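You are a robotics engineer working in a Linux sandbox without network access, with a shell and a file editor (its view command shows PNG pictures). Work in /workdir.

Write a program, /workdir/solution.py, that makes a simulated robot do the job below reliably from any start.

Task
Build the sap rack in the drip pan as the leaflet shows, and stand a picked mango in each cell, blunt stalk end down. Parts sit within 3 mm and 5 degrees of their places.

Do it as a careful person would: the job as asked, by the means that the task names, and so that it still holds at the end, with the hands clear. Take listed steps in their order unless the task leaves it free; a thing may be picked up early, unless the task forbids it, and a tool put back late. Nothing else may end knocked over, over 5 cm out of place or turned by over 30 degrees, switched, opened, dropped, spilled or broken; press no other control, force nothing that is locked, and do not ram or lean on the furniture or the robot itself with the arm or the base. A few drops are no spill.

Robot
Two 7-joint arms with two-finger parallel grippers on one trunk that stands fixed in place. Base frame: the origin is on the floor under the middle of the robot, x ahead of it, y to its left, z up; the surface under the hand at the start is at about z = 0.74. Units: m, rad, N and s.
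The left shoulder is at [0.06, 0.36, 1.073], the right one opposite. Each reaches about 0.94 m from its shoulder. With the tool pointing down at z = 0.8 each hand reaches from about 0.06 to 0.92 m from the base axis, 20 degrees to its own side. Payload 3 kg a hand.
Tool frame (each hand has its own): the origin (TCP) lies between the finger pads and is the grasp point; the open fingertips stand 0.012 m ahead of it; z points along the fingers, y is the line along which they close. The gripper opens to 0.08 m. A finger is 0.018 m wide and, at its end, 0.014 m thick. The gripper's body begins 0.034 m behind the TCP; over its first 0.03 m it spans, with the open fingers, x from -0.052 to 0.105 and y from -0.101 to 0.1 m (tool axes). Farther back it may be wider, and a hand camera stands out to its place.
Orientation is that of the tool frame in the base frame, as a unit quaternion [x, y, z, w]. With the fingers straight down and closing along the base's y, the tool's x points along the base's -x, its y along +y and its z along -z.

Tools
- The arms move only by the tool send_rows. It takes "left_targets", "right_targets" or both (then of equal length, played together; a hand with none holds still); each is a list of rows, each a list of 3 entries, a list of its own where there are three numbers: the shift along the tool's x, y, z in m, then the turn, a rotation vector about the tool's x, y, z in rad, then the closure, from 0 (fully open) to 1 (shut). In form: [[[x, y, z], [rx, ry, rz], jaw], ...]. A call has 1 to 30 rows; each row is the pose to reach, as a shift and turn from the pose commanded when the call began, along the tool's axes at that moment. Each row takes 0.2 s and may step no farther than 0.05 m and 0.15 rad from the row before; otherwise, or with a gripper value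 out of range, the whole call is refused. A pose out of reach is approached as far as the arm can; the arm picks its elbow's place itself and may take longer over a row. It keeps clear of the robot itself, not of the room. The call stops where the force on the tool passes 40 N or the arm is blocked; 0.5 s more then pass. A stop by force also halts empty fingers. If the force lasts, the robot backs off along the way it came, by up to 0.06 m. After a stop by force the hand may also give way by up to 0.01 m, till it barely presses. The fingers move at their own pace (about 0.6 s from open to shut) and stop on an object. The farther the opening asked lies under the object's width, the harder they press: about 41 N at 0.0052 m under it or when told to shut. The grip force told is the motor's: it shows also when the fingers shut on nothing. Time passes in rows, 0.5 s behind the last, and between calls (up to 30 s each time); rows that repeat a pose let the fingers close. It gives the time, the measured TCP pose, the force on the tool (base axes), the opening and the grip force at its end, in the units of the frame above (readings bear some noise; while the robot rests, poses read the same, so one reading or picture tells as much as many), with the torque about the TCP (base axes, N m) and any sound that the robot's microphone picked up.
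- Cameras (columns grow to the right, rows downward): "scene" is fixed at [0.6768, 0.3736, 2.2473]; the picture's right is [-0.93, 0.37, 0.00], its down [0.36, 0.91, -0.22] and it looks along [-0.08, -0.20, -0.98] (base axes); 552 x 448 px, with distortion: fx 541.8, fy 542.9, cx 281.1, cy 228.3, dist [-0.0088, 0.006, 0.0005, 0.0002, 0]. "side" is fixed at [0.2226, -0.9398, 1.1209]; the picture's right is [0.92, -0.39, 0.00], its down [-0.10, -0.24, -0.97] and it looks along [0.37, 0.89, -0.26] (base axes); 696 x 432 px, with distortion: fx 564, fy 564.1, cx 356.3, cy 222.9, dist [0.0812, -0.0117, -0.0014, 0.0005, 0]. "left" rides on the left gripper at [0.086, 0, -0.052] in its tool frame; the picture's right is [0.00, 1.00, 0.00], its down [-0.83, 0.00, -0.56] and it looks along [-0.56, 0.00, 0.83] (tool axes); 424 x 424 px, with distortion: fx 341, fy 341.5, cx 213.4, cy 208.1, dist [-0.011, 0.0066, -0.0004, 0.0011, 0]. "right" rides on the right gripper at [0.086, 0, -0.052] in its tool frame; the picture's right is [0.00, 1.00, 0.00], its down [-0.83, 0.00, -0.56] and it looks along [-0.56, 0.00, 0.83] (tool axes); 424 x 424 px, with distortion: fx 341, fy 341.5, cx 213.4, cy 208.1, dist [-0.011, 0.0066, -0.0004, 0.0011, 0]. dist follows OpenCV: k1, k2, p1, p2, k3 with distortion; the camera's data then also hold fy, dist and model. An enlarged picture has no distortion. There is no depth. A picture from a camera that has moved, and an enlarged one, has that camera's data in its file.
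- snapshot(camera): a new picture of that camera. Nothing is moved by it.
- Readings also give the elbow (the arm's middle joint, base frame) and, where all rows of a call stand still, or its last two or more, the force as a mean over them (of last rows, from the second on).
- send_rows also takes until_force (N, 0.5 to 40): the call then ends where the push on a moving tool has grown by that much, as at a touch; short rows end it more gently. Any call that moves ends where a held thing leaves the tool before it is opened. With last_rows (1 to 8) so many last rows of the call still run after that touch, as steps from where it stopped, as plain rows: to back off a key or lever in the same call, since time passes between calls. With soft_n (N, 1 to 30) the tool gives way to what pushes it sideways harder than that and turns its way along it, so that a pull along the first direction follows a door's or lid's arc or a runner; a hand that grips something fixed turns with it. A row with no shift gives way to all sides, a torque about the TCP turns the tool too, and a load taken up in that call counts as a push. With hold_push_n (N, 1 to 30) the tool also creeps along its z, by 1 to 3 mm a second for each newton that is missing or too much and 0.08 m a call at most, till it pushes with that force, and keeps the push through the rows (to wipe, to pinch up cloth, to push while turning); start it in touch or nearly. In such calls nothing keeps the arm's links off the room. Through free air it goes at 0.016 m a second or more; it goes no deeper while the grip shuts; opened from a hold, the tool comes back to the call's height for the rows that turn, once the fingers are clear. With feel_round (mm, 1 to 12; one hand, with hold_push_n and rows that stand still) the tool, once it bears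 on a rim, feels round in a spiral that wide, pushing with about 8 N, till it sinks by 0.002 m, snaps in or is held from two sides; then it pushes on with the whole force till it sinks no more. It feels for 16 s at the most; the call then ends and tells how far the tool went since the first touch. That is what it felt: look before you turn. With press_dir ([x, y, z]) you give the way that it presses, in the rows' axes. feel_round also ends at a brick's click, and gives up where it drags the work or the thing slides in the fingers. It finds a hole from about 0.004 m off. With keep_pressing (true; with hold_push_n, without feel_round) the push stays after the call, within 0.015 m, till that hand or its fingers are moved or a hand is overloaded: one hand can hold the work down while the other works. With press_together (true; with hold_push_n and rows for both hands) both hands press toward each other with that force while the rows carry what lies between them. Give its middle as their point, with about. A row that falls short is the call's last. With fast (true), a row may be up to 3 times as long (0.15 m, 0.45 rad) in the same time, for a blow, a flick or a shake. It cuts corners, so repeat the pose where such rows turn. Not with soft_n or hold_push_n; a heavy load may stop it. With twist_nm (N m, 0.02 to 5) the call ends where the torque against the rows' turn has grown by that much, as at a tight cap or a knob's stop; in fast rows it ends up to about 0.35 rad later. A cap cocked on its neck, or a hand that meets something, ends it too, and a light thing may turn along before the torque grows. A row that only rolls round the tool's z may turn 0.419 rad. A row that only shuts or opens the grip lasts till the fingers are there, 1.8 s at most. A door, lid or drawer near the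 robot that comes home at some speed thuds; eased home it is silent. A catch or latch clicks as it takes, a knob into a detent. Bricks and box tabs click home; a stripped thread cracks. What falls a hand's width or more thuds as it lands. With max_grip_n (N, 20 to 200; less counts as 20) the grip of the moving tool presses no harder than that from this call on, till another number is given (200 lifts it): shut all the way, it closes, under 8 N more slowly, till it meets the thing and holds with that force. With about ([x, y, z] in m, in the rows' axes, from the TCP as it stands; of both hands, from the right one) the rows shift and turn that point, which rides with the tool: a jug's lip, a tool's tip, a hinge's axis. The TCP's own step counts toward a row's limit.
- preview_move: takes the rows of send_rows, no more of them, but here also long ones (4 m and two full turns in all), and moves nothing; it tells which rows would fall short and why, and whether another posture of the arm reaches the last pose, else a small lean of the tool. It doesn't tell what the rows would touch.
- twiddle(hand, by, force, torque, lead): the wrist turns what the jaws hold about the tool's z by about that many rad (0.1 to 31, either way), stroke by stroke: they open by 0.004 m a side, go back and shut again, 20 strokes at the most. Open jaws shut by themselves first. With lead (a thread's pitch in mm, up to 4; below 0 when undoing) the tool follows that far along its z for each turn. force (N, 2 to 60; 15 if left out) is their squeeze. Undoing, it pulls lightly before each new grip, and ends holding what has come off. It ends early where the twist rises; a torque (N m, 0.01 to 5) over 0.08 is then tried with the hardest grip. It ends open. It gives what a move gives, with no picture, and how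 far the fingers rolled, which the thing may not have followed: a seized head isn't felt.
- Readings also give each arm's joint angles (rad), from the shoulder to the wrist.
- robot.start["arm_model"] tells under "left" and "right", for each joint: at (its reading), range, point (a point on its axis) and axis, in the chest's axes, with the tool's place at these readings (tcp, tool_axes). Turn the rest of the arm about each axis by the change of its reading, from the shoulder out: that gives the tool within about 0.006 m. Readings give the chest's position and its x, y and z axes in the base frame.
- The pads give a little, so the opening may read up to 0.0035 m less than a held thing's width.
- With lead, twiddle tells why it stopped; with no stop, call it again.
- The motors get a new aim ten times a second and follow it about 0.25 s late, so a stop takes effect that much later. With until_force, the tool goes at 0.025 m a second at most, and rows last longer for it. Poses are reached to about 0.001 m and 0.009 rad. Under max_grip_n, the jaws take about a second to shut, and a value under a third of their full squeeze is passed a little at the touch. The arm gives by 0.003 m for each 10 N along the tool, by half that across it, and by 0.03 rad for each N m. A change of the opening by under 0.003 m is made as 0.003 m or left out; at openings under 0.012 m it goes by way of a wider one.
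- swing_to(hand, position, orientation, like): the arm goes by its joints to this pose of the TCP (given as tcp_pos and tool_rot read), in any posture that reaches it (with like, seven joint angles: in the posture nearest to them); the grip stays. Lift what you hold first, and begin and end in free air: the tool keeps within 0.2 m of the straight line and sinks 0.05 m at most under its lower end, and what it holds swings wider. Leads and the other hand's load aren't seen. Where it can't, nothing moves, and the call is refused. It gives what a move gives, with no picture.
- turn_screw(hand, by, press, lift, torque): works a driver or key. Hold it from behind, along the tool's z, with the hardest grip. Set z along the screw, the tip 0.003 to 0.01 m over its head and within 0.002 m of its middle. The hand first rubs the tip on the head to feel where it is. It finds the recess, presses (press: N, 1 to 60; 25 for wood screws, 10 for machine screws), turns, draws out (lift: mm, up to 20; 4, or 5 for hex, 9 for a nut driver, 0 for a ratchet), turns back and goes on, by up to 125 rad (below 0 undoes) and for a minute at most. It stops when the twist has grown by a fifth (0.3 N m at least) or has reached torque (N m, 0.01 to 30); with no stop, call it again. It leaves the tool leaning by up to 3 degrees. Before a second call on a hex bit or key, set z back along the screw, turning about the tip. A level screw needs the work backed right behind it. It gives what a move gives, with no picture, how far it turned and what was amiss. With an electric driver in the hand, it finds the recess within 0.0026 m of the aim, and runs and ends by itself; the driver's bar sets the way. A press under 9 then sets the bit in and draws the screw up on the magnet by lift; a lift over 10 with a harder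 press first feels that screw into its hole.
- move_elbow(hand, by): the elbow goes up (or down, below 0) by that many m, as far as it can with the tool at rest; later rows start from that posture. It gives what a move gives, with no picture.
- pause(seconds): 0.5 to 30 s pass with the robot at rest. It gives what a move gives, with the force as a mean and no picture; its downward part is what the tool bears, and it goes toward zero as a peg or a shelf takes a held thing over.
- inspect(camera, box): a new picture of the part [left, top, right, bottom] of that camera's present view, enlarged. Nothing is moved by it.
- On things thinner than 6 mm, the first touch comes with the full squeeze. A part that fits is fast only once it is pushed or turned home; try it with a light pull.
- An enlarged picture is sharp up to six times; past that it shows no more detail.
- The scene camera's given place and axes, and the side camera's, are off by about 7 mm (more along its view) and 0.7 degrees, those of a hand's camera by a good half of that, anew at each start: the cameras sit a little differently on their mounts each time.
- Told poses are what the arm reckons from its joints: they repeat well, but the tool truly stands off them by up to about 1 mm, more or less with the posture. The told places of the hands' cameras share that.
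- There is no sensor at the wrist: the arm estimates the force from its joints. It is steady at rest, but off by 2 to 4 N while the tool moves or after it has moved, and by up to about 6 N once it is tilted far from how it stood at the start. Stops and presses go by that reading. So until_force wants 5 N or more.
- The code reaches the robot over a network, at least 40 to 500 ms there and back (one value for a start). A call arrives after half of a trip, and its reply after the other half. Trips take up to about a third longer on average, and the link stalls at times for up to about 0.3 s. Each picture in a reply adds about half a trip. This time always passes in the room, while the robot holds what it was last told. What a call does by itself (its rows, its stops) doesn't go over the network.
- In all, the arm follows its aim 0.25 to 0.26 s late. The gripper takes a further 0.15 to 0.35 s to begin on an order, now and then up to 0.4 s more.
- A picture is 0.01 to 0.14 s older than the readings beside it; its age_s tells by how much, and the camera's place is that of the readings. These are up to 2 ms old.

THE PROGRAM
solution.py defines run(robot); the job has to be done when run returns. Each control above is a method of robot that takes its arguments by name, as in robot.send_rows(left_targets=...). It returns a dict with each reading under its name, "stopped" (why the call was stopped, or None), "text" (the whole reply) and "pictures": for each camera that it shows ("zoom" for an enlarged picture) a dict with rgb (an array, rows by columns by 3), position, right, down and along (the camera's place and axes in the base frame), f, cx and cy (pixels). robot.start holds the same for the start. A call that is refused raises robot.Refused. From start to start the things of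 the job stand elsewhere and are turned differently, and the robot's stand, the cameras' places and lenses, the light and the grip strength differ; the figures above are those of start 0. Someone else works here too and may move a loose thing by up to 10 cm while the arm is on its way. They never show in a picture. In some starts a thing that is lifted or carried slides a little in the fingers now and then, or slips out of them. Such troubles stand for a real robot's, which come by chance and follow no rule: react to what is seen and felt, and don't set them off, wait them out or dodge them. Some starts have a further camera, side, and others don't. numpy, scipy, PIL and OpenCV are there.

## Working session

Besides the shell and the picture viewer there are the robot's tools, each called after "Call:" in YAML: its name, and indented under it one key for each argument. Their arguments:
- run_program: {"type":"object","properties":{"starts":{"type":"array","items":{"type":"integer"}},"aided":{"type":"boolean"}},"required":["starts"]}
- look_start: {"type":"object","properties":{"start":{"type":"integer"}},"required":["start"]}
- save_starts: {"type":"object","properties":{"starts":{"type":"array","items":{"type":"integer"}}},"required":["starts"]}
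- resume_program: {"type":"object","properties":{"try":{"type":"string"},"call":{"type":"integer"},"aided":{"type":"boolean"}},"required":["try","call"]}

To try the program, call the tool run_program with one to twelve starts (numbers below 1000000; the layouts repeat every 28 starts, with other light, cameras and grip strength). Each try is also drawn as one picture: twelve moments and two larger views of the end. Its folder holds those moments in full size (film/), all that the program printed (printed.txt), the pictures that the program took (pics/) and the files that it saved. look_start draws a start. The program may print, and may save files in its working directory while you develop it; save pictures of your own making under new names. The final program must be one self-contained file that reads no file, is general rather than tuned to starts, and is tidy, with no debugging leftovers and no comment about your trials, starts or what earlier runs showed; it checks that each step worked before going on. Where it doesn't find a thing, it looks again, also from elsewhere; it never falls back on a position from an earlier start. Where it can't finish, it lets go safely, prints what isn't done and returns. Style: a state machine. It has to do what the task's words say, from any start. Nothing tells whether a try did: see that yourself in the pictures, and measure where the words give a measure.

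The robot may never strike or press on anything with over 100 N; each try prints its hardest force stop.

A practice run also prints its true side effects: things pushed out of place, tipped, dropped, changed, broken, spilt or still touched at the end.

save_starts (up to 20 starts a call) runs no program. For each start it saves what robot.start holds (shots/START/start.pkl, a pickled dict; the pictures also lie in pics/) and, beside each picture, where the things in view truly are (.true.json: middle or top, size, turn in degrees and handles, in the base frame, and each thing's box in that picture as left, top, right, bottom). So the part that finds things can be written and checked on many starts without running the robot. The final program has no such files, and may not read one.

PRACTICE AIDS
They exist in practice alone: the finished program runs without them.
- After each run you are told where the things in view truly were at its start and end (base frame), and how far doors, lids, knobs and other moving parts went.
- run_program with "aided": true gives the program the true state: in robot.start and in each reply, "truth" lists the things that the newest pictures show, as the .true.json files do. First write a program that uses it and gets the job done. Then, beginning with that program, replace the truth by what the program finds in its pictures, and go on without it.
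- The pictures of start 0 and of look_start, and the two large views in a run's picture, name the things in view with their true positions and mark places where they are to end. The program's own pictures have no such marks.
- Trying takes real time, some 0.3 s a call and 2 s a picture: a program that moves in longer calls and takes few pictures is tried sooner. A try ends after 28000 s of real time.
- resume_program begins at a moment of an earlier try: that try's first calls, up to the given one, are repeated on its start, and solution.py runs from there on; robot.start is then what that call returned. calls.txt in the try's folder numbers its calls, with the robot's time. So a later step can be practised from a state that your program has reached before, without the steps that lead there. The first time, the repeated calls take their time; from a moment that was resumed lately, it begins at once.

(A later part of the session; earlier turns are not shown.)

```bash
cd /workdir; cat src/a_head.py src/b_shapes.py
```

```text
"""Build the sap rack in the drip pan and stand a mango in each cell, stalk end down.

The hand cameras measure everything by fitting edge models of the parts to their
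pictures. A state machine (Job) takes the parts in the leaflet's order: end plates,
bearer rods, side rails, dividers, mangoes.

Lengths are in metres, except in the drawings of the parts, which are in millimetres.
A pose is a 4 x 4 matrix.
"""
from contextlib import suppress
from copy import copy
from dataclasses import dataclass, replace
from enum import Enum, auto
from functools import cache
from itertools import product

import cv2
import numpy as np
from scipy.interpolate import CubicSpline
from scipy.optimize import linear_sum_assignment
from scipy.spatial.transform import Rotation

MM = 1e-3
DEG = np.pi / 180
TABLE = 0.74
UP = np.array([0.0, 0.0, 1.0])


# ---------------------------------------------------------------- poses

def pose(rotation=np.eye(3), position=(0, 0, 0)):
    result = np.eye(4)
    result[:3, :3], result[:3, 3] = rotation, position
    return result


def shift(x=0.0, y=0.0, z=0.0):
    return pose(position=(x, y, z))


def turn(x=0.0, y=0.0, z=0.0):
    return pose(Rotation.from_rotvec([x, y, z]).as_matrix())


def level(x, y, z, yaw):
    return shift(x, y, z) @ turn(z=yaw)


def spun(frame, angle):
    """The pose turned about the vertical through its origin."""
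    return pose((turn(z=angle) @ frame)[:3, :3], frame[:3, 3])


def inverse(frame):
    return pose(frame[:3, :3].T, -frame[:3, :3].T @ frame[:3, 3])


def from_vector(vector):
    """The pose of a shift and a rotation vector."""
    return shift(*vector[:3]) @ turn(*vector[3:])


def to_vector(frame):
    return np.r_[frame[:3, 3], Rotation.from_matrix(frame[:3, :3]).as_rotvec()]


def gap(first, second):
    """Distance and angle between two poses."""
    vector = to_vector(inverse(first) @ second)
    return np.linalg.norm(vector[:3]), np.linalg.norm(vector[3:])


def apply(frame, points):
    return np.asarray(points) @ frame[:3, :3].T + frame[:3, 3]


def heading(frame):
    return np.arctan2(frame[1, 0], frame[0, 0])


def unit(vectors):
    return vectors / np.maximum(np.linalg.norm(vectors, axis=-1, keepdims=True), 1e-12)


def ramp(values, zero, one):
    return np.clip((values - zero) / (one - zero), 0, 1)


def grid(*axes):
    return np.array(list(product(*axes)), float)


def span(half, step):
    return np.arange(-round(half / step), round(half / step) + 1) * step


POINT_DOWN = turn(y=np.pi)
HALF_TURN = turn(z=np.pi)


# ---------------------------------------------------------------- drawings of the parts

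class Shape:
    """Points on the edges of a one-coloured thing, and the blocks that hide what is behind it.

    A sample is a point, the edge's direction and the normals on both its sides. One
    without a direction lies on a smooth surface and shows only on the outline. The `inner`
    samples have the thing's own colour on both sides, however it is seen.
    """

    def __init__(self, colour, samples, blocks=(), inner=()):
        self.outer = np.arange(len(samples) + len(inner)) < len(samples)
        samples = np.array([*samples, *inner], float).reshape(-1, 4, 3)
        self.colour = colour
        self.points, self.along = samples[:, 0] * MM, samples[:, 1]
        self.normals = samples[:, 2:]
        self.smooth = ~self.along.any(axis=1)
        self.blocks = np.array(blocks, float).reshape(-1, 3, 2) * MM

    def facing(self, eye):
        """Points, directions, outward normals and outline flags of the edges turned to the eye."""
        sight = unit(eye - self.points)
        front = np.einsum("nkj,nj->nk", self.normals, sight) > 0
        outline = front[:, 0] != front[:, 1]
        keep = outline | (front[:, 0] & ~self.smooth)
        outward = self.normals[keep].sum(axis=1)
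        along = np.where(self.smooth[keep, None], unit(np.cross(outward, sight[keep])),
                         self.along[keep])
        return self.points[keep], along, outward, (outline & self.outer)[keep]


def edge(start, end, first, second):
    start, end = np.array(start, float), np.array(end, float)
    count = int(np.clip(round(np.linalg.norm(end - start) / 2.5), 1, 50))
    return [(start + (end - start) * (i + 0.5) / count, unit(end - start), first, second)
            for i in range(count)]


def prism(profile, near, far):
    """Edge samples of an anticlockwise x-z profile drawn out along y."""
    corners = np.array(profile, float)
    sides = unit(np.roll(corners, -1, axis=0) - corners)
    normals = [(dz, 0, -dx) for dx, dz in sides]
    samples = []
    for i, ((x, z), (x2, z2)) in enumerate(zip(corners, np.roll(corners, -1, axis=0))):
        samples += edge((x, near, z), (x2, near, z2), normals[i], (0, -1, 0))
        samples += edge((x, far, z), (x2, far, z2), normals[i], (0, 1, 0))
        if sides[i - 1, 0] * sides[i, 1] > sides[i - 1, 1] * sides[i, 0]:
            samples += edge((x, near, z), (x, far, z), normals[i], normals[i - 1])
    return samples


def block_edges(x0, x1, y0, y1, z0, z1):
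    return prism([(x0, z0), (x1, z0), (x1, z1), (x0, z1)], y0, y1)


def lathe(stations, radii, centres=0.0, flatness=1.0, around=32):
    """Smooth samples of a body of elliptic sections along x."""
    angle = np.linspace(0, 2 * np.pi, around, endpoint=False)
    stations, radii, centres = (np.broadcast_to(v, np.shape(stations))[:, None]
                                for v in (stations, radii, centres))
    skin = np.stack([stations + 0 * angle, centres + radii * np.cos(angle),
                     flatness * radii * np.sin(angle)], axis=-1)
    normal = unit(np.cross(np.roll(skin, -1, 1) - np.roll(skin, 1, 1), np.gradient(skin, axis=0)))
    pairs = [(skin, np.roll(skin, 1, 1), normal, np.roll(normal, 1, 1)),
             (skin[1:], skin[:-1], normal[1:], normal[:-1])]
    return [sample for a, b, first, second in pairs
            for sample in np.stack([(a + b) / 2, 0 * a, first, second], axis=2).reshape(-1, 4, 3)]


def slotted(colour, half, height, top=(), bottom=()):
    """A 5 mm plate with chamfered slots (place, width, depth); the origin is under its middle."""
    profile, cuts = [(-half, 0)], []
    for x, width, depth in sorted(bottom):
        a, b = x - width / 2, x + width / 2
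        profile += [(a - 2, 0), (a, 2), (a, depth), (b, depth), (b, 2), (b + 2, 0)]
        cuts.append((a, b, depth, height))
    profile += [(half, 0), (half, height)]
    for x, width, depth in sorted(top, reverse=True):
        a, b, foot = x - width / 2, x + width / 2, height - depth
        profile += [(b + 2, height), (b, height - 2), (b, foot),
                    (a, foot), (a, height - 2), (a - 2, height)]
        cuts.append((a, b, 0, foot))
    profile.append((-half, height))
    blocks, x = [], -half
    for a, b, z0, z1 in sorted(cuts):
        blocks += [(x, a, -2.5, 2.5, 0, height), (a, b, -2.5, 2.5, z0, z1)]
        x = b
    blocks.append((x, half, -2.5, 2.5, 0, height))
    return Shape(colour, prism(profile, -2.5, 2.5), blocks)


def rod_shape():
    samples = lathe(np.linspace(-140, 140, 57), 3.85, around=24)
    for side in (-1, 1):
        samples += lathe(np.array([143.5, 145.5])[::side] * side, 7, around=24)
        for x, face in ((142.5, -1), (146.5, 1)):
            for angle in np.linspace(0, 2 * np.pi, 36, endpoint=False):
                c, s = np.cos(angle), np.sin(angle)
                samples.append(((side * x, 7 * c, 7 * s), (0, -s, c), (0, c, s), (side * face, 0, 0)))
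    return Shape("steel", samples, [(-146, 146, -2.9, 2.9, -2.9, 2.9),
                                   (-146.5, -142.5, -5, 5, -5, 5), (142.5, 146.5, -5, 5, -5, 5)])


def mango_shape(squash=1.0):
    """A mango; its x points to the stalk, and a grip squashes it along y."""
    widths = [0, 6.1, 12.1, 17.6, 22.1, 25.4, 27.3, 28.1, 27.3, 24.0, 17.8, 9.5, 0]
    angle = np.linspace(0.04, np.pi - 0.04, 48)
    stations = -59.1 * np.cos(angle)
    radii = CubicSpline(np.linspace(0, np.pi, len(widths)), widths)(angle)
    centres = np.polyval([-1.62, 2.19, -6.03, 0, 1.5], stations / 55)
    return Shape("green", lathe(stations, squash * radii, squash * centres, 0.862 / squash, around=40),
                 [(-48, 52, -14, 6, -8, 8), (-28, 42, -17, 17, -13, 13), (-8, 28, -22, 24, -9, 9),
                  (-8, 28, -10, 12, -20, 20)])


def pan_shapes():
    samples, blocks = [], []
    for x in (-138, 138):
        samples += prism([(x + 2.9, 3), (x + 10, 3), (x + 10, 26), (x + 4.9, 26), (x + 2.9, 24)], -53, 53)
        samples += prism([(x - 10, 3), (x - 2.9, 3), (x - 2.9, 24), (x - 4.9, 26), (x - 10, 26)], -53, 53)
        stops = [(x - 10, x + 10, 53, 58.7, 3, 21.5), (x - 10, x + 10, -58.7, -53, 3, 21.5)]
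        samples += [sample for stop in stops for sample in block_edges(*stop)]
        blocks += stops + [(x + 2.9, x + 10, -53, 53, 3, 26), (x - 10, x - 2.9, -53, 53, 3, 26)]
    tops = [sample for sample in samples if sample[0][2] > 8]
    outside = [abs(abs(x) - 138) > 9.9 or abs(y) > 58.6 for (x, y, _), *_ in tops]
    sockets = Shape("dark", [sample for sample, outer in zip(tops, outside) if outer], blocks,
                    [sample for sample, outer in zip(tops, outside) if not outer])
    rim, inner_rim, walls = [], [], []
    for side in (-1, 1):
        for out, along, far, half in (((side, 0, 0), (0, 1, 0), 164.7, 65.8), ((0, side, 0), (1, 0, 0), 65.8, 164.7)):
            out, along = np.array(out), np.array(along)
            ends = np.array([far * out + end * half * along + 16 * UP for end in (-1, 1)])
            rim += edge(*ends, 9 * UP, out - 9 * UP)
            inner_rim += edge(*ends - 2.4 * out, UP, -out)
            walls.append(np.sort([ends[0], ends[1] - 2.4 * out - 16 * UP], axis=0).T)
    return [sockets, Shape("grey", rim, walls, inner_rim)]


def finger_shape(opening):
    """The black pads as the hand's camera sees them, in the tool frame."""
    to_camera = np.array([1, 0, -0.6])
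    samples, blocks = [], []
    for side in (-1, 1):
        y = opening / MM / 2
        for start, end, outward in (((8.7, 8.5, 9.18), (8.55, 2.2, 9.16), (1, 0, 1)),
                                    ((-8, 6.6, -6.5), (-8, 1.2, -6.5), (-1, 0, -1)),
                                    ((8.7, 9.47, 7), (8.67, 9.38, -4), (0, 1, 0))):
            a, b = ((np.add(p, (0, y, 0))) * (1, side, 1) for p in (start, end))
            samples += [(a + (b - a) * f, unit(b - a), 9 * to_camera,
                         np.multiply(outward, (1, side, 1)) - 9 * to_camera)
                        for f in np.linspace(0, 1, 12)]
        blocks += [(-9.5, 9.5, *sorted((side * y, side * (y + 15.5))), -7.5, 11.5),
                   (-11, 11, *sorted((side * (y + 7), side * (y + 27))), -36, -7)]
    return Shape("dark", samples), Shape("dark", [], blocks)


HAND_BLOCKS = np.array([(-21, 21, -102, 102, -107, -33), (-54, -19, -18, 18, -82, -43),
                        (19, 112, -18, 18, -97, -45), (-46, 46, -46, 46, -290, -105)]).reshape(-1, 3, 2) * MM


def slab(x0, x1, y0, y1, z0, z1, frame=np.eye(4), rounding=0.0):
    """An obstacle: the frame of its middle, its half sizes and a radius all round."""
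    low, high = np.array([x0, y0, z0]) * MM, np.array([x1, y1, z1]) * MM
    return frame @ shift(*(low + high) / 2), (high - low) / 2, rounding * MM


def ball(x, y, z, radius):
    return slab(x, x, y, y, z, z, rounding=radius)


@dataclass(eq=False)
class Kind:
    """What is known of a sort of thing, in its own frame."""
    name: str
    pieces: list                # (shape, pose) for the cameras
    slabs: list                 # its bulk, for keeping clear of it
    seats: list = ()            # its places in the pan's frame
    entry: float = 0.0          # the height over its seat at which it first meets the rack
    way_in: list = ()           # the poses, from its seat, by which it gets there, if not straight down
    grip_height: float = 0.0    # where the fingers take it
    thickness: float = 5 * MM

    @property
    def corners(self):
        return np.concatenate([apply(frame, grid(*[(-h - radius, h + radius) for h in half]))
                               for frame, half, radius in self.slabs])

    @property
    def balls(self):
        """Centres and radii of balls that fill it."""
        rows = []
        for frame, half, radius in self.slabs:
            steps = [np.linspace(-h, h, int(2 * h / 0.025) + 2) if h > 0.008 else [0] for h in half]
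            rows += [(*p, radius + half.min()) for p in apply(frame, grid(*steps))]
        return np.array(rows)


def whole(*shapes):
    return [(shape, np.eye(4)) for shape in shapes]


def tipped(aside, height, angle):
    """An end plate on one corner. Its groove leaves it hardly any play, so that corner feels for the end first."""
    return shift((52 + aside) * MM, 0, height * MM) @ turn(y=angle * DEG) @ shift(-52 * MM)


FLOOR = 5 * MM
RACK_TOP = FLOOR + 95 * MM
CELL = 69 * MM
LEAFLET_LEAN = turn(x=-36 * DEG)

PLATE = Kind("end plate",
             whole(slotted("pale", 52, 95, top=[(-34.5, 6, 18), (-17, 9, 60), (17, 9, 60), (34.5, 6, 18)])),
             [slab(-52, 52, -2.5, 2.5, 0, 95)],
             [level(x * CELL, 0, FLOOR, 90 * DEG) for x in (-2, 2)],
             entry=23 * MM, grip_height=84 * MM,
             way_in=[tipped(-2.5, 26, 4), tipped(-2.5, 12.5, 4), tipped(1.2, 12.5, 4), tipped(1.2, 12.5, 0)])
ROD = Kind("bearer rod", whole(rod_shape()), [slab(-142.5, 142.5, 0, 0, 0, 0, rounding=4)],
           [shift(0, y * MM, FLOOR + 39 * MM) for y in (-17, 17)],
           entry=62 * MM, grip_height=2.5 * MM, thickness=8 * MM)
RAIL = Kind("side rail",
            whole(slotted("blue", 152, 36, top=[(x, 6, 18) for x in (-69, 0, 69)],
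                          bottom=[(-138, 6, 18), (138, 6, 18)])),
            [slab(-152, 152, -2.5, 2.5, 0, 36)],
            [shift(0, y * CELL, RACK_TOP - 36 * MM) for y in (-0.5, 0.5)],
            entry=36 * MM, grip_height=28 * MM)
DIVIDER = Kind("cell divider", whole(slotted("orange", 52, 36, bottom=[(-34.5, 6, 18), (34.5, 6, 18)])),
               [slab(-52, 52, -2.5, 2.5, 0, 36)],
               [level(x * CELL, 0, RACK_TOP - 36 * MM, 90 * DEG) for x in (-1, 0, 1)],
               entry=36 * MM, grip_height=28 * MM)
MANGO = Kind("mango", whole(mango_shape()),
             [ball(-46, -5, 0, 13.5), ball(-31, -1, 0, 20), ball(-12, 1, 0, 24.5),
              ball(10, 1.5, 0, 27), ball(31, 0, 0, 26)],
             [shift(x * CELL, 0, FLOOR + 98.5 * MM) @ turn(y=90 * DEG) for x in (-1.5, -0.5, 0.5, 1.5)],
             entry=62 * MM, thickness=51.8 * MM)
GRIPPED_MANGO = replace(MANGO, pieces=whole(mango_shape(squash=0.955)))
PAN = Kind("drip pan", whole(*pan_shapes()),
           [slab(-165, 165, -66, 66, 0, 16), slab(128, 148, -59, 59, 0, 26), slab(-148, -128, -59, 59, 0, 26)])
STAND = Kind("plate stand", [], [slab(-35, 35, -105, 105, 0, 8), slab(-28, -12, -105, 105, 0, 20),
                                 slab(12, 28, -105, 105, 0, 20)])
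REST = Kind("rail rest", [], [slab(-116, -100, -82, 82, 0, 22), slab(100, 116, -82, 82, 0, 22),
                              slab(-116, 116, -11, 11, 0, 8)])
LEAFLET = Kind("leaflet",
               [(Shape("pale", [s for s in block_edges(-210, 210, 0, 1, 0, 328) if s[0][2] < 120]),
                 LEAFLET_LEAN)],
               [slab(-210, 210, 0, 200, 0, 328, LEAFLET_LEAN, 3), slab(-1500, 1500, 215, 500, 0, 1500)])

PITCH = 42 * MM
STORES = {STAND: [(kind, shift(0, (i - 2) * PITCH, 8 * MM))
                  for i, kind in enumerate([PLATE] * 2 + [DIVIDER] * 3)],
          REST: [(kind, shift(0, (i - 1.5) * PITCH, 21 * MM if kind is ROD else 8 * MM))
                 for i, kind in enumerate([ROD] * 2 + [RAIL] * 2)]}
FIXTURES = [PAN, STAND, REST, LEAFLET]
LEAFLET_ORDER = [PLATE, ROD, RAIL, DIVIDER, MANGO]


def lying_mango(x, y, yaw, flipped):
    return level(x, y, TABLE + 23.5 * MM, yaw) @ turn(y=-6.2 * DEG) @ turn(x=np.pi * flipped)


class Body:
    """A thing in the room. Its frame is its pose on its base: a body, an arm or none.

    `seat` is the number of its place in the rack, once it has been seen to sit there.
    """

    def __init__(self, kind, frame, base=None):
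        self.kind, self.frame, self.base = kind, frame, base
        self.riders = []
        self.seat = None

    def rebase(self, base):
        place = self.pose
        if self.base is not None:
            self.base.riders.remove(self)
        self.base = base
        if base is not None:
            base.riders.append(self)
        self.pose = place

    @property
    def pose(self):
        return self.frame if self.base is None else self.base.pose @ self.frame

    @pose.setter
    def pose(self, place):
        self.frame = place if self.base is None else inverse(self.base.pose) @ place

    def pieces(self, without=()):
        """Its shapes and those of the bodies that ride on it, in its own frame."""
        return self.kind.pieces + [(shape, rider.frame @ local) for rider in self.riders
                                   if rider not in without for shape, local in rider.kind.pieces]

    @property
    def corners(self):
        return np.concatenate([apply(body.pose, body.kind.corners) for body in [self] + self.riders])
```

```bash
cd /workdir; cat src/c_vision.py
```

```text
# ---------------------------------------------------------------- seeing

WOOD_CHROMA = np.array([0.18, -0.21])


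def chroma(rgb):
    logs = np.log(rgb + 8)
    return logs[..., ::2] - logs[..., 1:2]


def colour_cast(pictures):
    """How far a camera's colours are off, judged by the wood that fills most of its pictures."""
    values = np.concatenate([chroma(cv2.blur(p["rgb"].astype(np.float32), (3, 3))).reshape(-1, 2)
                             for p in pictures])
    warmth = values[:, 0] - values[:, 1]
    low, high = np.percentile(warmth, (45, 85))
    return np.median(values[(warmth > low) & (warmth < high)], axis=0) - WOOD_CHROMA


def lookup(image, pixels):
    """The image's values at an array of pixel places."""
    places = pixels.reshape(len(pixels), -1, 2).astype(np.float32)
    values = cv2.remap(image, places, None, cv2.INTER_LINEAR, borderMode=cv2.BORDER_REPLICATE)
    return values.reshape(pixels.shape[:-1] + image.shape[2:])


class View:
    """A picture of a hand's camera, with a map of the likelihood of each colour."""

    def __init__(self, picture, arm):
        self.arm, self.opening = arm, arm.opening
        self.told = self.tool = arm.pose
        self.hands = [(arm.pose, finger_shape(arm.opening)[1].blocks),
                      (arm.other.pose, finger_shape(arm.other.opening)[1].blocks),
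                      (arm.other.pose, HAND_BLOCKS)]
        self.picture = picture
        self.focal = picture["f"]
        self.centre = np.array([picture["cx"], picture["cy"]]) - 0.3
        self.rgb = cv2.GaussianBlur(picture["rgb"].astype(np.float32), (0, 0), 0.8)
        self.classify()

    def classify(self):
        red, blue = np.moveaxis(chroma(self.rgb) - self.arm.cast, -1, 0)
        warm, green, light = (red - blue) / 2, -(red + blue) / 2, self.rgb.mean(axis=2)
        grey = ramp(warm, 0.15, 0.09) * ramp(warm, -0.2, -0.12) * ramp(green, 0.14, 0.08)
        maps = dict(orange=ramp(warm, 0.32, 0.44), green=ramp(green, 0.08, 0.17),
                    blue=ramp(warm, -0.1, -0.26) * ramp(green, 0.16, 0.08),
                    grey=grey, steel=grey, pale=grey * ramp(light, 50, 70), dark=grey * ramp(light, 125, 50))
        self.maps = {name: values.astype(np.float32) for name, values in maps.items()}

    def changes(self, earlier):
        """This view with only what has come since an earlier one from the same place, taken for steel."""
        pixels = np.indices(self.rgb.shape[1::-1]).T
        before = lookup(earlier.rgb, (pixels - self.centre) / self.focal * earlier.focal + earlier.centre)
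        before *= np.median((self.rgb + 8) / (before + 8), axis=(0, 1))
        change = np.linalg.norm(self.rgb - before, axis=2)
        view, noise = copy(self), 2 * np.median(change)
        view.rgb, view.maps = 0 * self.rgb, dict(steel=ramp(change - noise, 2, 26).astype(np.float32))
        return view

    @property
    def camera(self):
        return self.tool @ self.arm.mount

    def place_of(self, body):
        """The body's pose at the time of this picture."""
        return self.tool @ body.frame if body.base is self.arm else body.pose

    def project(self, points):
        """Pixels and depths."""
        local = apply(inverse(self.camera), points)
        depth = np.maximum(local[..., 2], 1e-3)
        return local[..., :2] / depth[..., None] * self.focal + self.centre, depth

    def holds(self, pixels):
        return ((pixels > 3) & (pixels < np.array(self.rgb.shape[1::-1]) - 4)).all(axis=-1)

    def screens(self, bodies):
        """The (pose, blocks) of all that can hide something in this picture."""
        found = list(self.hands)
        for body in bodies:
            found += [(self.place_of(body) @ local, shape.blocks)
                      for shape, local in body.kind.pieces if len(shape.blocks)]
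        return found

    def hidden(self, points, screens):
        covered = np.zeros(len(points), bool)
        for frame, blocks in screens:
            back = inverse(frame)
            start = apply(back, points)
            way = apply(back, self.camera[:3, 3]) - start + 1e-9
            bounds = np.stack([blocks[..., 0].min(axis=0), blocks[..., 1].max(axis=0)], axis=-1)
            near = np.flatnonzero(rays_hit(start, way, bounds[None]) & ~covered)
            covered[near] = rays_hit(start[near], way[near], blocks)
        return covered

    def edges(self, shape, frame, screens):
        """Visible samples: points, pixels, outward normals, outline flags, weights, pixels per m."""
        points, along, outward, outline = shape.facing(apply(inverse(frame), self.camera[:3, 3]))
        world = apply(frame, points)
        pixels, depth = self.project(world)
        along, outward = (self.project(apply(frame, points + 1e-4 * way))[0] - pixels
                          for way in (along, unit(outward)))
        scale = self.focal / depth
        weight = np.minimum(np.linalg.norm(along, axis=1) / (1e-4 * scale), 1)
        normal = unit(along[:, ::-1] * (1, -1))
        normal[(normal * outward).sum(axis=1) < 0] *= -1
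        keep = self.holds(pixels) & (depth > 0.02) & (weight > 0.15)
        keep[keep] = ~self.hidden(world[keep], screens)
        return [a[keep] for a in (world, pixels, normal, outline, weight, scale)]

    def match(self, shape, frame, screens, reach):
        """Look across each visible sample, about `reach` far, for an edge of the shape's colour."""
        points, pixels, normal, outline, weight, scale = self.edges(shape, frame, screens)
        if not len(points):
            return None
        spread = np.maximum(reach * scale, 1.5)
        steps = span(min(1.5 * spread.max(), 60) + 3, 1.0)
        line = pixels[:, None] + steps[:, None] * normal[:, None]
        sideways = normal[:, None, ::-1] * (1, -1)
        profile = sum(lookup(self.rgb, line + k * sideways) for k in (-1.5, 0, 1.5)) / 3
        colour = lookup(self.maps[shape.colour], line)
        if shape.colour == "steel":     # it mirrors the table at its rim, and differs only in hue
            profile = np.dstack([profile, 80 * colour])
        slope = np.linalg.norm(np.gradient(profile, axis=1), axis=2)
        inside, outside = np.roll(colour, 2, axis=1), np.roll(colour, -2, axis=1)
        evidence = np.where(outline[:, None], inside * (1 - 0.5 * outside), 0.7 * inside * outside)
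        peak = (slope >= np.roll(slope, 1, 1)) & (slope > np.roll(slope, -1, 1)) & (slope > 2)
        peak[:, :2] = peak[:, -2:] = False
        merit = peak * slope / (slope + 10) * (0.1 + evidence)
        rows = np.arange(len(points))
        best = (merit * np.exp(-0.5 * (steps / spread[:, None]) ** 2)).argmax(axis=1)
        best = np.clip(best, 1, len(steps) - 2)
        before, at, after = (slope[rows, best + k] for k in (-1, 0, 1))
        fraction = 0.5 * (before - after) / np.minimum(before - 2 * at + after, -1e-6)
        miss = steps[best] + np.clip(fraction, -0.5, 0.5)
        tolerance = np.maximum(0.5 * reach * scale, 0.6)
        good = peak[rows, best] & (evidence[rows, best] > 0.25) & (abs(miss) < 2 * tolerance)
        camera = inverse(self.camera)
        local = apply(camera, points)
        pull = np.c_[normal, -(normal * local[:, :2]).sum(axis=1) / local[:, 2]] * scale[:, None]
        return Match(points, pull @ camera[:3, :3], miss,
                     merit[rows, best] * np.sqrt(weight) / (1 + (miss / tolerance) ** 2) ** 2,
                     weight * outline * (0.2 if shape.colour == "steel" else 1), good)


def rays_hit(start, way, blocks):
    """Whether a block lies on the way from each start, leaving out its first bit."""
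    enter = (blocks[None, :, :, 0] + 0.15 * MM - start[:, None]) / way[:, None]
    leave = (blocks[None, :, :, 1] - 0.15 * MM - start[:, None]) / way[:, None]
    first, last = np.minimum(enter, leave).max(axis=2), np.maximum(enter, leave).min(axis=2)
    return (np.minimum(last, 1) > np.maximum(first, 2.2 * MM / np.linalg.norm(way, axis=1)[:, None])).any(axis=1)


@dataclass
class Match:
    points: np.ndarray
    pull: np.ndarray        # pixels across the edge for each metre that a point moves
    miss: np.ndarray        # pixels from the sample to the edge found
    weight: np.ndarray
    outline: np.ndarray     # how much of the outline each sample stands for
    confirmed: np.ndarray   # whether it lies on an edge of the right colour

    def slopes(self, frame):
        """How the samples move across their edges with a small motion in this frame."""
        pull = self.pull @ frame[:3, :3]
        return np.c_[pull, np.cross(apply(inverse(frame), self.points), pull)]


def leeway(x, y, z, roll, pitch, yaw):
    """Standard deviations of a pose along its own axes, from millimetres and degrees."""
    return np.array([x * MM, y * MM, z * MM, roll * DEG, pitch * DEG, yaw * DEG])


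ON_TABLE = leeway(10, 10, 0.4, 0.1, 0.1, 5)
ARM_ERROR = leeway(0.2, 0.2, 0.2, 0.04, 0.04, 0.06)
OTHER_ARM_ERROR = leeway(1, 1, 1, 0.15, 0.15, 0.15)
MOUNT_ERROR = leeway(4, 4, 8, 0.5, 0.5, 0.5)
COARSE = (4, 3, 2, 1.2, 0.8, 0.6)
ROUGH = (9, 6) + COARSE
FINE = (1.5, 1, 0.7, 0.5)


def fit(free, views, scene, reaches=COARSE, calibrate=False):
    """Move the bodies in `free` (body: leeway) so that their edges lie on those in the views.

    With `calibrate`, the camera's mount is fitted too, with the fingers as a further target.
    Gives for each body the share of its visible outline that was confirmed, along its worst free axis.
    """
    bodies, arm = list(free), views[0].arm
    stations = [next(i for i, other in enumerate(views) if gap(other.told, view.told)[0] < MM)
                for view in views]
    sigma = np.concatenate([*free.values(), *[ARM_ERROR if view.arm is arm else OTHER_ARM_ERROR for view in views],
                            MOUNT_ERROR if calibrate else np.full(6, 1e-9)])
    state = np.zeros(len(sigma))
    for view in views:
        view.tool = view.told
    start, mount = [body.frame for body in bodies], arm.mount
    scene = list(scene) + [b for body in bodies for b in [body] + body.riders if b not in scene]
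    for reach in reaches:
        normal, gradient = np.diag(sigma ** -2), -state / sigma ** 2
        seen, confirmed = np.zeros((2, len(bodies), 3))

        def add(match, *terms):
            slopes = np.zeros((len(match.miss), len(state)))
            for block, frame, sign in terms:
                slopes[:, 6 * block:6 * block + 6] = sign * match.slopes(frame)
            weighted = slopes.T * match.weight
            normal[:] += weighted @ slopes
            gradient[:] += weighted @ match.miss

        for view, station in zip(views, stations):
            screens, tool = view.screens(scene), view.tool
            lens = (len(bodies) + len(views), view.camera, -1)
            for i, body in enumerate(bodies):
                place = view.place_of(body)
                terms = [(i, place, 1), lens]
                if body.base is not view.arm:
                    terms.append((len(bodies) + station, tool, -1))
                for shape, local in body.pieces(without=bodies):
                    match = view.match(shape, place @ local, screens, reach * MM)
                    if match:
                        add(match, *terms)
                        telling = match.outline[:, None] * unit(match.pull @ place[:3, :3]) ** 2
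                        seen[i] += telling.sum(axis=0)
                        confirmed[i] += telling[match.confirmed].sum(axis=0)
            match = calibrate and view.match(finger_shape(view.opening)[0], tool, [], reach * MM / 3)
            if match:
                match.weight *= 0.2
                add(match, lens)
        state += np.linalg.solve(normal, gradient)
        blocks = state.reshape(-1, 6)
        for body, frame, step in zip(bodies, start, blocks):
            body.frame = frame @ from_vector(step)
        for view, station in zip(views, stations):
            view.tool = view.told @ from_vector(blocks[len(bodies) + station])
        arm.mount = mount @ from_vector(blocks[-1])
    overall = confirmed.sum(axis=1) / np.maximum(seen.sum(axis=1), 15)
    by_axis = np.where(sigma.reshape(-1, 6)[:len(bodies), :3] >= MM, (confirmed + 5) / (seen + 5), 1)
    return dict(zip(bodies, np.minimum(overall, by_axis.min(axis=1))))


def find_mount(views):
    """A first measure of how a camera sits on its hand, from the fingers in its views."""
    arm, results = views[0].arm, []
    for offset in grid((-3, 3), (-3, 3), (-7, 0, 7)):
        arm.mount = arm.MOUNT @ shift(*offset * MM)
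        fit({}, views, [], ROUGH, calibrate=True)
        matches = [view.match(finger_shape(view.opening)[0], view.tool, [], 0.3 * MM) for view in views]
        results.append((sum(match.confirmed.sum() for match in matches if match), arm.mount))
    arm.mount = max(results, key=lambda result: result[0])[1]


def search(body, places, views, scene):
    """Put the body where its colours stand out most, and give that contrast, from 0 to 1.

    `places` are frames, shifts for each of them (both in the base frame) and the blur to look with.
    """
    frames, shifts, blur = places
    others = [other for other in scene if other is not body and other.base is not body]
    scores = np.zeros((len(frames), len(shifts)))
    counts = np.zeros(len(frames))
    for view in views:
        screens, softened = view.screens(others), {}
        for i, frame in enumerate(frames):
            own = [(frame @ local, shape.blocks) for shape, local in body.pieces() if len(shape.blocks)]
            for shape, local in body.pieces():
                points, _, normal, outline, weight, scale = view.edges(shape, frame @ local, screens + own)
                chosen = np.flatnonzero(outline)
                if not len(chosen):
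                    continue
                stride = len(chosen) // 50 + 1
                chosen = chosen[::stride]
                if shape.colour not in softened:
                    width = max(0.5 * blur * np.median(scale), 0.5)
                    softened[shape.colour] = cv2.GaussianBlur(view.maps[shape.colour], (0, 0), width)
                colour = softened[shape.colour]
                pixels = view.project(points[chosen] + shifts[:, None])[0]
                across = normal[chosen] * np.maximum(blur * scale[chosen], 1.5)[:, None]
                contrast = (lookup(colour, pixels - across) - lookup(colour, pixels + across))
                scores[i] += stride * (contrast * view.holds(pixels)) @ weight[chosen]
                counts[i] += stride * weight[chosen].sum()
    scores /= np.maximum(counts, 0.7 * counts.max() + 1)[:, None]
    i, j = np.unravel_index(scores.argmax(), scores.shape)
    body.pose = shift(*shifts[j]) @ frames[i]
    return scores[i, j]


def nearby(body, distance, angle, step):
    """Frames, shifts and blur to search for the body slid over the table and turned about the vertical."""
    place = body.pose
    radius = np.linalg.norm(body.corners[:, :2] - place[:2, 3], axis=1).max()
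    frames = [spun(place, a) for a in span(angle, 1.5 * step / min(radius, 0.2))]
    return frames, grid(span(distance, step), span(distance, step), [0]), max(0.8 * step, 1.5 * MM)


def slid(body, pivot, along, up, angle):
    """The same for the body slid and turned between two faces, which lie across the pivot's y."""
    step = min(3 * DEG, 4 * MM / np.linalg.norm(body.kind.corners, axis=1).max())
    frames = [pivot @ turn(y=a) @ inverse(pivot) @ body.pose for a in span(angle, step)]
    return frames, grid(span(along, 2.5 * MM), [0], span(up, 2.5 * MM)) @ pivot[:3, :3].T, 2 * MM


def leaning(body):
    """The same for a mango that leans in its cell."""
    foot = shift(*body.pose[:3, 3] - 0.035 * UP)
    frames = [foot @ turn(x, y) @ inverse(foot) @ body.pose for x, y in grid(*[span(21 * DEG, 7 * DEG)] * 2)]
    return frames, grid(*[span(4 * MM, 2 * MM)] * 3), 2 * MM


def best_fit(body, freedom, frames, views, scene):
    """Fit the body starting from each of the frames and keep the best. Gives its share."""
    results = []
    for body.frame in frames:
        results.append((fit({body: freedom}, views, scene)[body], body.frame))
    share, body.frame = max(results, key=lambda result: result[0])
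    return share


def trace(body, freedom, places, views, scene):
    """Fit the body where it is thought to be; if that leaves doubt, search the other places too."""
    share = fit({body: freedom}, views, scene)[body]
    if share < 0.75:
        first = body.frame
        search(body, places, views, scene)
        share = best_fit(body, freedom, [first, body.frame], views, scene)
    return share


class TableMap:
    """The views laid flat over the table, to find things by their footprints."""
    STEP = 3 * MM
    X, Y = np.arange(0.15, 1.15, STEP), np.arange(-0.7, 0.7, STEP)

    def __init__(self, views):
        self.views = views
        self.cells = np.stack(np.meshgrid(self.X, self.Y, [0.0]), axis=-1)[:, :, 0]

    def layer(self, colour, height):
        total, count = 0, 0
        for view in self.views:
            points = self.cells + (0, 0, TABLE + height)
            pixels, depth = view.project(points)
            inside = view.holds(pixels) & (depth > 0.05)
            inside[inside] = ~view.hidden(points[inside], view.screens([]))
            total, count = total + inside * lookup(view.maps[colour], pixels), count + inside
        return (total / np.maximum(count, 1)).astype(np.float32)

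    def find(self, footprint, height, count, yaws, apart=0.04):
        """The best places (x, y, yaw) for a footprint: rectangles (colour, weight, x0, x1, y0, y1)."""
        colours = {row[0] for row in footprint}
        layers = {colour: self.layer(colour, height) for colour in colours}
        reach = np.hypot(*np.abs([row[2:] for row in footprint]).reshape(-1, 2, 2).max(axis=(0, 2)))
        x, y = np.meshgrid(*[span(reach, self.STEP / MM)] * 2)
        scores = []
        for yaw in yaws:
            u, v = x * np.cos(yaw) + y * np.sin(yaw), y * np.cos(yaw) - x * np.sin(yaw)
            kernels = dict.fromkeys(colours, 0)
            for colour, weight, x0, x1, y0, y1 in footprint:
                inside = (u > x0) & (u < x1) & (v > y0) & (v < y1)
                kernels[colour] = kernels[colour] + weight * inside / inside.sum()
            scores.append(sum(cv2.filter2D(layers[colour], -1, kernel.astype(np.float32),
                                           borderType=cv2.BORDER_CONSTANT)
                              for colour, kernel in kernels.items()))
        best, which = np.max(scores, axis=0), np.argmax(scores, axis=0)
        places = []
        while len(places) < count and best.max() > 0.15:
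            cell = np.unravel_index(best.argmax(), best.shape)
            places.append((*self.cells[cell][:2], yaws[which[cell]]))
            best[np.linalg.norm(self.cells - self.cells[cell], axis=-1) < apart] = 0
        return places


def island(colour, half_x, half_y, y=0, margin=14, weight=1.0):
    """A footprint: a patch of a colour with none of it round about."""
    share = half_x * half_y / ((half_x + margin) * (half_y + margin))
    return [(colour, weight / (1 - share), -half_x, half_x, y - half_y, y + half_y),
            (colour, -weight / (1 - share), -half_x - margin, half_x + margin,
             y - half_y - margin, y + half_y + margin)]


FOOTPRINTS = {
    PAN: (island("grey", 165, 66) + [("dark", 0.25, x - 10, x + 10, -55, 55) for x in (-138, 138)]
          + [("dark", -0.5, -110, 110, -50, 50)], 12 * MM),
    STAND: ([row for y in (0, 42, 84) for row in island("orange", 52, 8, y, weight=1 / 3)]
            + [("pale", 0.3, -52, 52, -95, -35)], 30 * MM),
    REST: ([row for y in (21, 63) for row in island("blue", 152, 8, y, weight=0.5)]
           + [("grey", 0.2, -140, 140, y - 5, y + 5) for y in (-63, -21)], 26 * MM),
    LEAFLET: ([("pale", 1, -205, 205, 0, 45), ("pale", -0.6, -210, 210, -35, 0),
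               ("pale", -0.2, -260, -215, 0, 30), ("pale", -0.2, 215, 260, 0, 30)], 0.0),
    MANGO: (island("green", 50, 23, margin=10), 25 * MM),
    ROD: (island("grey", 140, 4, margin=9), 7 * MM),
}
```

```bash
cd /workdir; cat src/d_arm.py
```

```text
# ---------------------------------------------------------------- arms

class Chain:
    """An arm's kinematics, for many postures at once."""
    EASY = np.array([0, 0.2, 0, 2.0, 0, 0.9, -0.785])
    STRAIN = np.array([0.3, 0.3, 1.0, 0.1, 0.3, 0.1, 0.05])
    SEEDS = np.array([[swivel, 0.3, 0, 2.0, wrist, 0.9, roll] for roll in (-2.9, -0.8, 1.3)
                      for swivel, wrist in ((0, 0), (0.6, -1.2), (0.6, 1.2))])

    def __init__(self, model, chest):
        self.home = np.array(model["at"])
        self.low, self.high = np.array(model["range"]).T
        self.low[3] = 0.55      # at a straighter elbow the arm has no reach to spare
        self.axes, self.points = unit(np.array(model["axis"])), np.array(model["point"]) + chest
        self.tool = pose(Rotation.from_matrix(np.array(model["tool_axes"]).T).as_matrix(),
                         np.array(model["tcp"]) + chest)

    def forward(self, joints):
        """Tool poses, and the joints' axes and places."""
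        frames = np.tile(np.eye(4), (len(joints), 1, 1))
        axes, points = [], []
        for axis, point, angle in zip(self.axes, self.points, (joints - self.home).T):
            axes.append(frames[:, :3, :3] @ axis)
            points.append(frames[:, :3, :3] @ point + frames[:, :3, 3])
            skew, angle = np.cross(np.eye(3), axis), angle[:, None, None]
            frames[:, :3, :3] @= np.eye(3) + np.sin(angle) * skew + (1 - np.cos(angle)) * (skew @ skew)
            frames[:, :3, 3] = points[-1] - frames[:, :3, :3] @ point
        return frames @ self.tool, np.stack(axes, axis=1), np.stack(points, axis=1)

    def follow(self, targets, joints, steps=12, ease=0.0):
        """Postures that reach the targets from those given, and their costs (inf: out of reach)."""
        for step in range(steps + 1):
            tools, axes, points = self.forward(joints)
            twist = Rotation.from_matrix(targets[:, :3, :3] @ tools[:, :3, :3].transpose(0, 2, 1))
            error = np.c_[targets[:, :3, 3] - tools[:, :3, 3], 0.3 * twist.as_rotvec()]
            if step == steps:
                break
            slopes = np.concatenate([np.cross(axes, tools[:, None, :3, 3] - points), 0.3 * axes], axis=2)
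            drift = self.STRAIN * (self.EASY - joints) + 3 * (
                np.maximum(self.low + 0.4 - joints, 0) - np.maximum(joints - self.high + 0.4, 0))
            drift *= ease * (step < steps - 6)
            rest = error - (drift[:, None] @ slopes)[:, 0]
            change = drift + (slopes @ np.linalg.solve(
                slopes.transpose(0, 2, 1) @ slopes + 3e-4 * np.eye(6), rest[..., None]))[..., 0]
            change /= np.maximum(1, abs(change).max(axis=1, keepdims=True) / 0.4)
            joints = np.clip(joints + change, self.low, self.high)
        room = np.minimum(joints - self.low, self.high - joints).min(axis=1)
        wrung, wrist_straight = abs(joints[:, 0]) - 1.5, 0.25 - joints[:, 5]
        cost = ((self.STRAIN * (joints - self.EASY) ** 2).sum(axis=1)
                + (15, 4, 4) @ np.maximum([0.35 - room, wrung, wrist_straight], 0))
        return joints, np.where((np.linalg.norm(error, axis=1) < MM) & (room > 0.15), cost, np.inf)

    def solve(self, targets):
        """The easiest posture for each target, and its cost."""
        count, rows = len(self.SEEDS), np.arange(len(targets))
        joints, cost = self.follow(np.repeat(targets, count, axis=0),
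                                   np.tile(self.SEEDS, (len(targets), 1)), steps=30, ease=0.3)
        best = rows * count + cost.reshape(-1, count).argmin(axis=1)
        return joints[best], cost[best]


def hand_balls(opening, side):
    """Centres and radii of balls that fill the hand and the wrist, in the tool frame."""
    half = opening / MM / 2
    rows = [(0, y, z, 20.5) for y in np.linspace(-85, 85, 13) for z in (-53, -70, -88)]
    rows += [(x, y, -41, 7) for x in (-11, 11) for y in np.linspace(-91, 91, 15)]
    rows += [(-44, y, z, 10) for y in (-9, 9) for z in (-52, -72)]
    rows += [(92, y, -63, 19.5) for y in (-3, 3)] + [(x, 0, 0.4 * x - 105, 7) for x in (35, 50, 65)]
    rows += [(0, 0, z, 46) for z in (-140, -175, -210, -245)]
    rows += [(-45, 45 * side, -130, 34), (-62, 62 * side, -125, 31),
             (0, -70 * side, -120, 18), (0, -95 * side, -105, 18)]
    for finger in (-1, 1):
        rows += [(x, finger * (half + 7.5), z, 7.5) for x in (-3.5, 3.5) for z in (4.5, -3)]
        rows += [(0, finger * (half + 14), -13, 9), (0, finger * (half + 18), -25, 9.5)]
    return np.array(rows) * MM


def distances(centres, radii, slabs, floor=TABLE):
    """For each set of balls, the least distance to the table and the slabs."""
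    least = (centres[..., 2] - radii).min(axis=-1) - floor
    for frame, half, rounding in slabs:
        outside = abs(apply(inverse(frame), centres)) - half
        apart = np.linalg.norm(np.maximum(outside, 0), axis=-1) + np.minimum(outside.max(axis=-1), 0)
        least = np.minimum(least, (apart - radii).min(axis=-1) - rounding)
    return least


class Setback(Exception):
    """A step did not work out."""


class NoWay(Setback):
    """A move could not even begin."""


class Arm:
    """One arm with its gripper and camera. `link` holds the robot and its latest readings."""
    MOUNT = shift(0.086, 0, -0.052) @ turn(y=-34.2 * DEG) @ turn(z=90 * DEG)
    WIDE, HALF_OPEN = 0.08, 0.05

    def __init__(self, link, name):
        self.link, self.name = link, name
        self.side = 1 if name == "left" else -1
        start = link.robot.start
        self.chain = Chain(start["arm_model"][name], np.array(start["chest position"]))
        self.shoulder = self.chain.points[1]
        self.lens = start["pictures"][name]
        self.mount, self.cast = self.MOUNT, np.zeros(2)
        self.closure = 0.0
        self.riders = []
        self.grudges = []
        self.rest = self.chain.solve((shift(0.3, self.side * 0.58, TABLE + 0.44) @ POINT_DOWN)[None])[0][0]
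        self.parked = self.bulk(self.rest)

    @property
    def other(self):
        return next(arm for arm in self.link.arms if arm is not self)

    def read(self, key):
        return np.array(self.link.readings[f"{self.name}_{key}"])

    @property
    def pose(self):
        return pose(Rotation.from_quat(self.read("tool_rot")).as_matrix(), self.read("tcp_pos"))

    @property
    def joints(self):
        return self.read("joint angles")

    @property
    def opening(self):
        return float(self.read("gripper_width"))

    @property
    def squeeze(self):
        return float(self.read("grip_force"))

    def links(self, joints):
        """Centres and radii of balls that fill the forearm, for each posture."""
        _, axes, points = self.chain.forward(joints)
        elbow, wrist, hinge = points[:, 3], points[:, 5], axes[:, 5]
        centres = [elbow + (wrist - elbow) * f for f in np.linspace(0, 0.8, 6)]
        centres += [wrist - self.side * hinge * across - (wrist - elbow) * back
                    for across, back in ((0, 0), (0.07, 0), (0.07, 0.2), (0.05, 0.4))]
        return np.stack(centres, axis=1), np.array([0.075] * 3 + [0.06] * 3 + [0.058] * 4)

    def balls(self, joints, opening, load=()):
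        """The same for the forearm, the hand and its load."""
        tools, (links, radii) = self.chain.forward(joints)[0], self.links(joints)
        carried = np.concatenate([hand_balls(opening, self.side), np.reshape(load, (-1, 4))])
        centres = np.einsum("nij,kj->nki", tools[:, :3, :3], carried[:, :3]) + tools[:, None, :3, 3]
        return np.concatenate([centres, links], axis=1), np.r_[carried[:, 3], radii]

    def bulk(self, joints):
        """Balls round the arm in a posture, wide enough for the robot to let the other arm near them."""
        (tool,), _, (points,) = self.chain.forward(joints[None])
        elbow, wrist = points[3], points[5]
        return [ball(*point / MM, radius) for point, radius in (
            (self.shoulder, 205), (self.shoulder - 0.2 * UP, 150), (elbow, 150), ((elbow + wrist) / 2, 130),
            (wrist, 130), (apply(tool, (0, 0, -0.06)), 130))]

    def reluctance(self, postures):
        """A cost for postures like those that have led to trouble; half of it if only the wrist differs."""
        return sum(cost / 2 * (abs(postures - joints)[:, :count].max(axis=1) < 0.3)
                   for joints, cost in self.grudges for count in (4, 7))

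    def reaches(self, tool):
        return np.isfinite(self.chain.solve(tool[None])[1][0])

    def load(self):
        return [(*apply(body.frame, row[:3]), row[3]) for body in self.riders for row in body.kind.balls]

    def send(self, steps, **options):
        """Send shifts and turns as rows. Gives why they were stopped, or None."""
        rows = [[list(map(float, step[:3])), list(map(float, step[3:])), self.closure] for step in steps]
        return self.link.call("send_rows", **{f"{self.name}_targets": rows}, **options)["stopped"]

    def line(self, target, step=0.025, **options):
        """Move the tool straight to the target. Gives why it was stopped, or None."""
        while True:
            way = to_vector(inverse(self.pose) @ target)
            count = int(max(np.linalg.norm(way[:3]) / step, np.linalg.norm(way[3:]) / 0.1)) + 1
            stopped = self.send([way * i / count for i in range(1, min(count, 30) + 1)], **options)
            if stopped or count <= 30:
                return stopped

    def glide(self, target, step=0.025, **options):
        """Move straight through free air. A stop that leaves no force behind was noise in the reading."""
        force = self.read("force")
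        for _ in range(3):
            stopped = self.line(target, step, **options)
            if gap(self.pose, target)[0] < 3 * MM:
                return
            if stopped and np.linalg.norm(self.read("force") - force) > 5:
                break
        raise Setback(f"the {self.name} hand did not get to its goal: {stopped or 'it fell short'}")

    def settle(self, target):
        """Take up what is left of the way to a near target."""
        for _ in range(3):
            distance, angle = gap(self.pose, target)
            if distance < 0.35 * MM and angle < 0.2 * DEG:
                break
            self.glide(target, 0.01)

    def swing(self, joints, halvings=2):
        """Go to a posture by the joints; in shorter legs if the robot finds no way."""
        tool = self.chain.forward(joints[None])[0][0]
        try:
            reply = self.link.call("swing_to", hand=self.name, position=tool[:3, 3].tolist(),
                                   orientation=Rotation.from_matrix(tool[:3, :3]).as_quat().tolist(),
                                   like=joints.tolist())
        except NoWay:
            if not halvings or abs(joints - self.joints).max() < 0.2:
                raise
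            self.swing((self.joints + joints) / 2, halvings - 1)
            self.swing(joints, halvings - 1)
            return
        if reply["stopped"]:
            raise Setback(f"the {self.name} arm was stopped: {reply['stopped']}")

    def set_opening(self, width, **options):
        self.closure = float(np.clip(1 - width / self.WIDE, 0, 1))
        self.send(np.zeros((2, 6)), **options)

    def close_gently(self, width):
        """Take a soft thing with about 10 N. The fingers close in one go: a bare touch can make them snatch."""
        self.set_opening(width - 6.1 * MM, max_grip_n=20)
        self.tighten()

    def tighten(self):
        """Make a gentle grip that is too loose a little firmer, by the least steps that the gripper makes."""
        for _ in range(3):
            if self.squeeze < 6.5:
                self.set_opening(self.WIDE * (1 - self.closure) - (3.1 + (self.squeeze < 1.5)) * MM)

    def holds(self, kind):
        """Whether the fingers press on a thing as thick as this."""
        return self.squeeze > 1.5 and abs(self.opening - kind.thickness) < 0.2 * kind.thickness + 1.5 * MM

    def aim(self, rotation, point, distance):
        """The tool pose with this orientation whose camera sees the point clear of the fingers."""
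        seen_at = apply(self.mount, unit(np.array([0, -0.1, 1])) * distance)
        return pose(rotation[:3, :3], point - rotation[:3, :3] @ seen_at)

    def look(self, points=None, margin=0.012):
        """A picture of the whole view, or enlarged on the points."""
        size = np.array(self.lens["rgb"].shape[1::-1])
        low, high = np.zeros(2), size
        if points is not None:
            local = apply(inverse(self.pose @ self.mount), points)
            depth = np.maximum(local[:, 2:], 0.03)
            pixels = local[:, :2] / depth * self.lens["f"] + (self.lens["cx"], self.lens["cy"])
            border = margin * self.lens["f"] / depth
            low, high = np.clip((pixels - border).min(0), 0, size), np.clip((pixels + border).max(0), 0, size)
        half = max((high - low).max(), size.max() / 5) / 2
        middle = np.clip((low + high) / 2, half, size - half)
        box = [int(round(v)) for v in (*(middle - half), *(middle + half))]
        reply = self.link.call("inspect", camera=self.name, box=box)
        return View(next(iter(reply["pictures"].values())), self)


class Link:
    """The robot and its latest readings."""

    def __init__(self, robot):
        self.robot, self.readings = robot, robot.start
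        self.arms = [Arm(self, "right"), Arm(self, "left")]

    def call(self, control, **arguments):
        try:
            reply = getattr(self.robot, control)(**arguments)
        except self.robot.Refused as refusal:
            raise NoWay(f"{control} was refused: {refusal}") from refusal
        if "left_tcp_pos" in reply:
            self.readings = reply
        if "left the tool" in (reply.get("stopped") or ""):
            raise Setback("a thing has slipped out of the fingers")
        return reply
```

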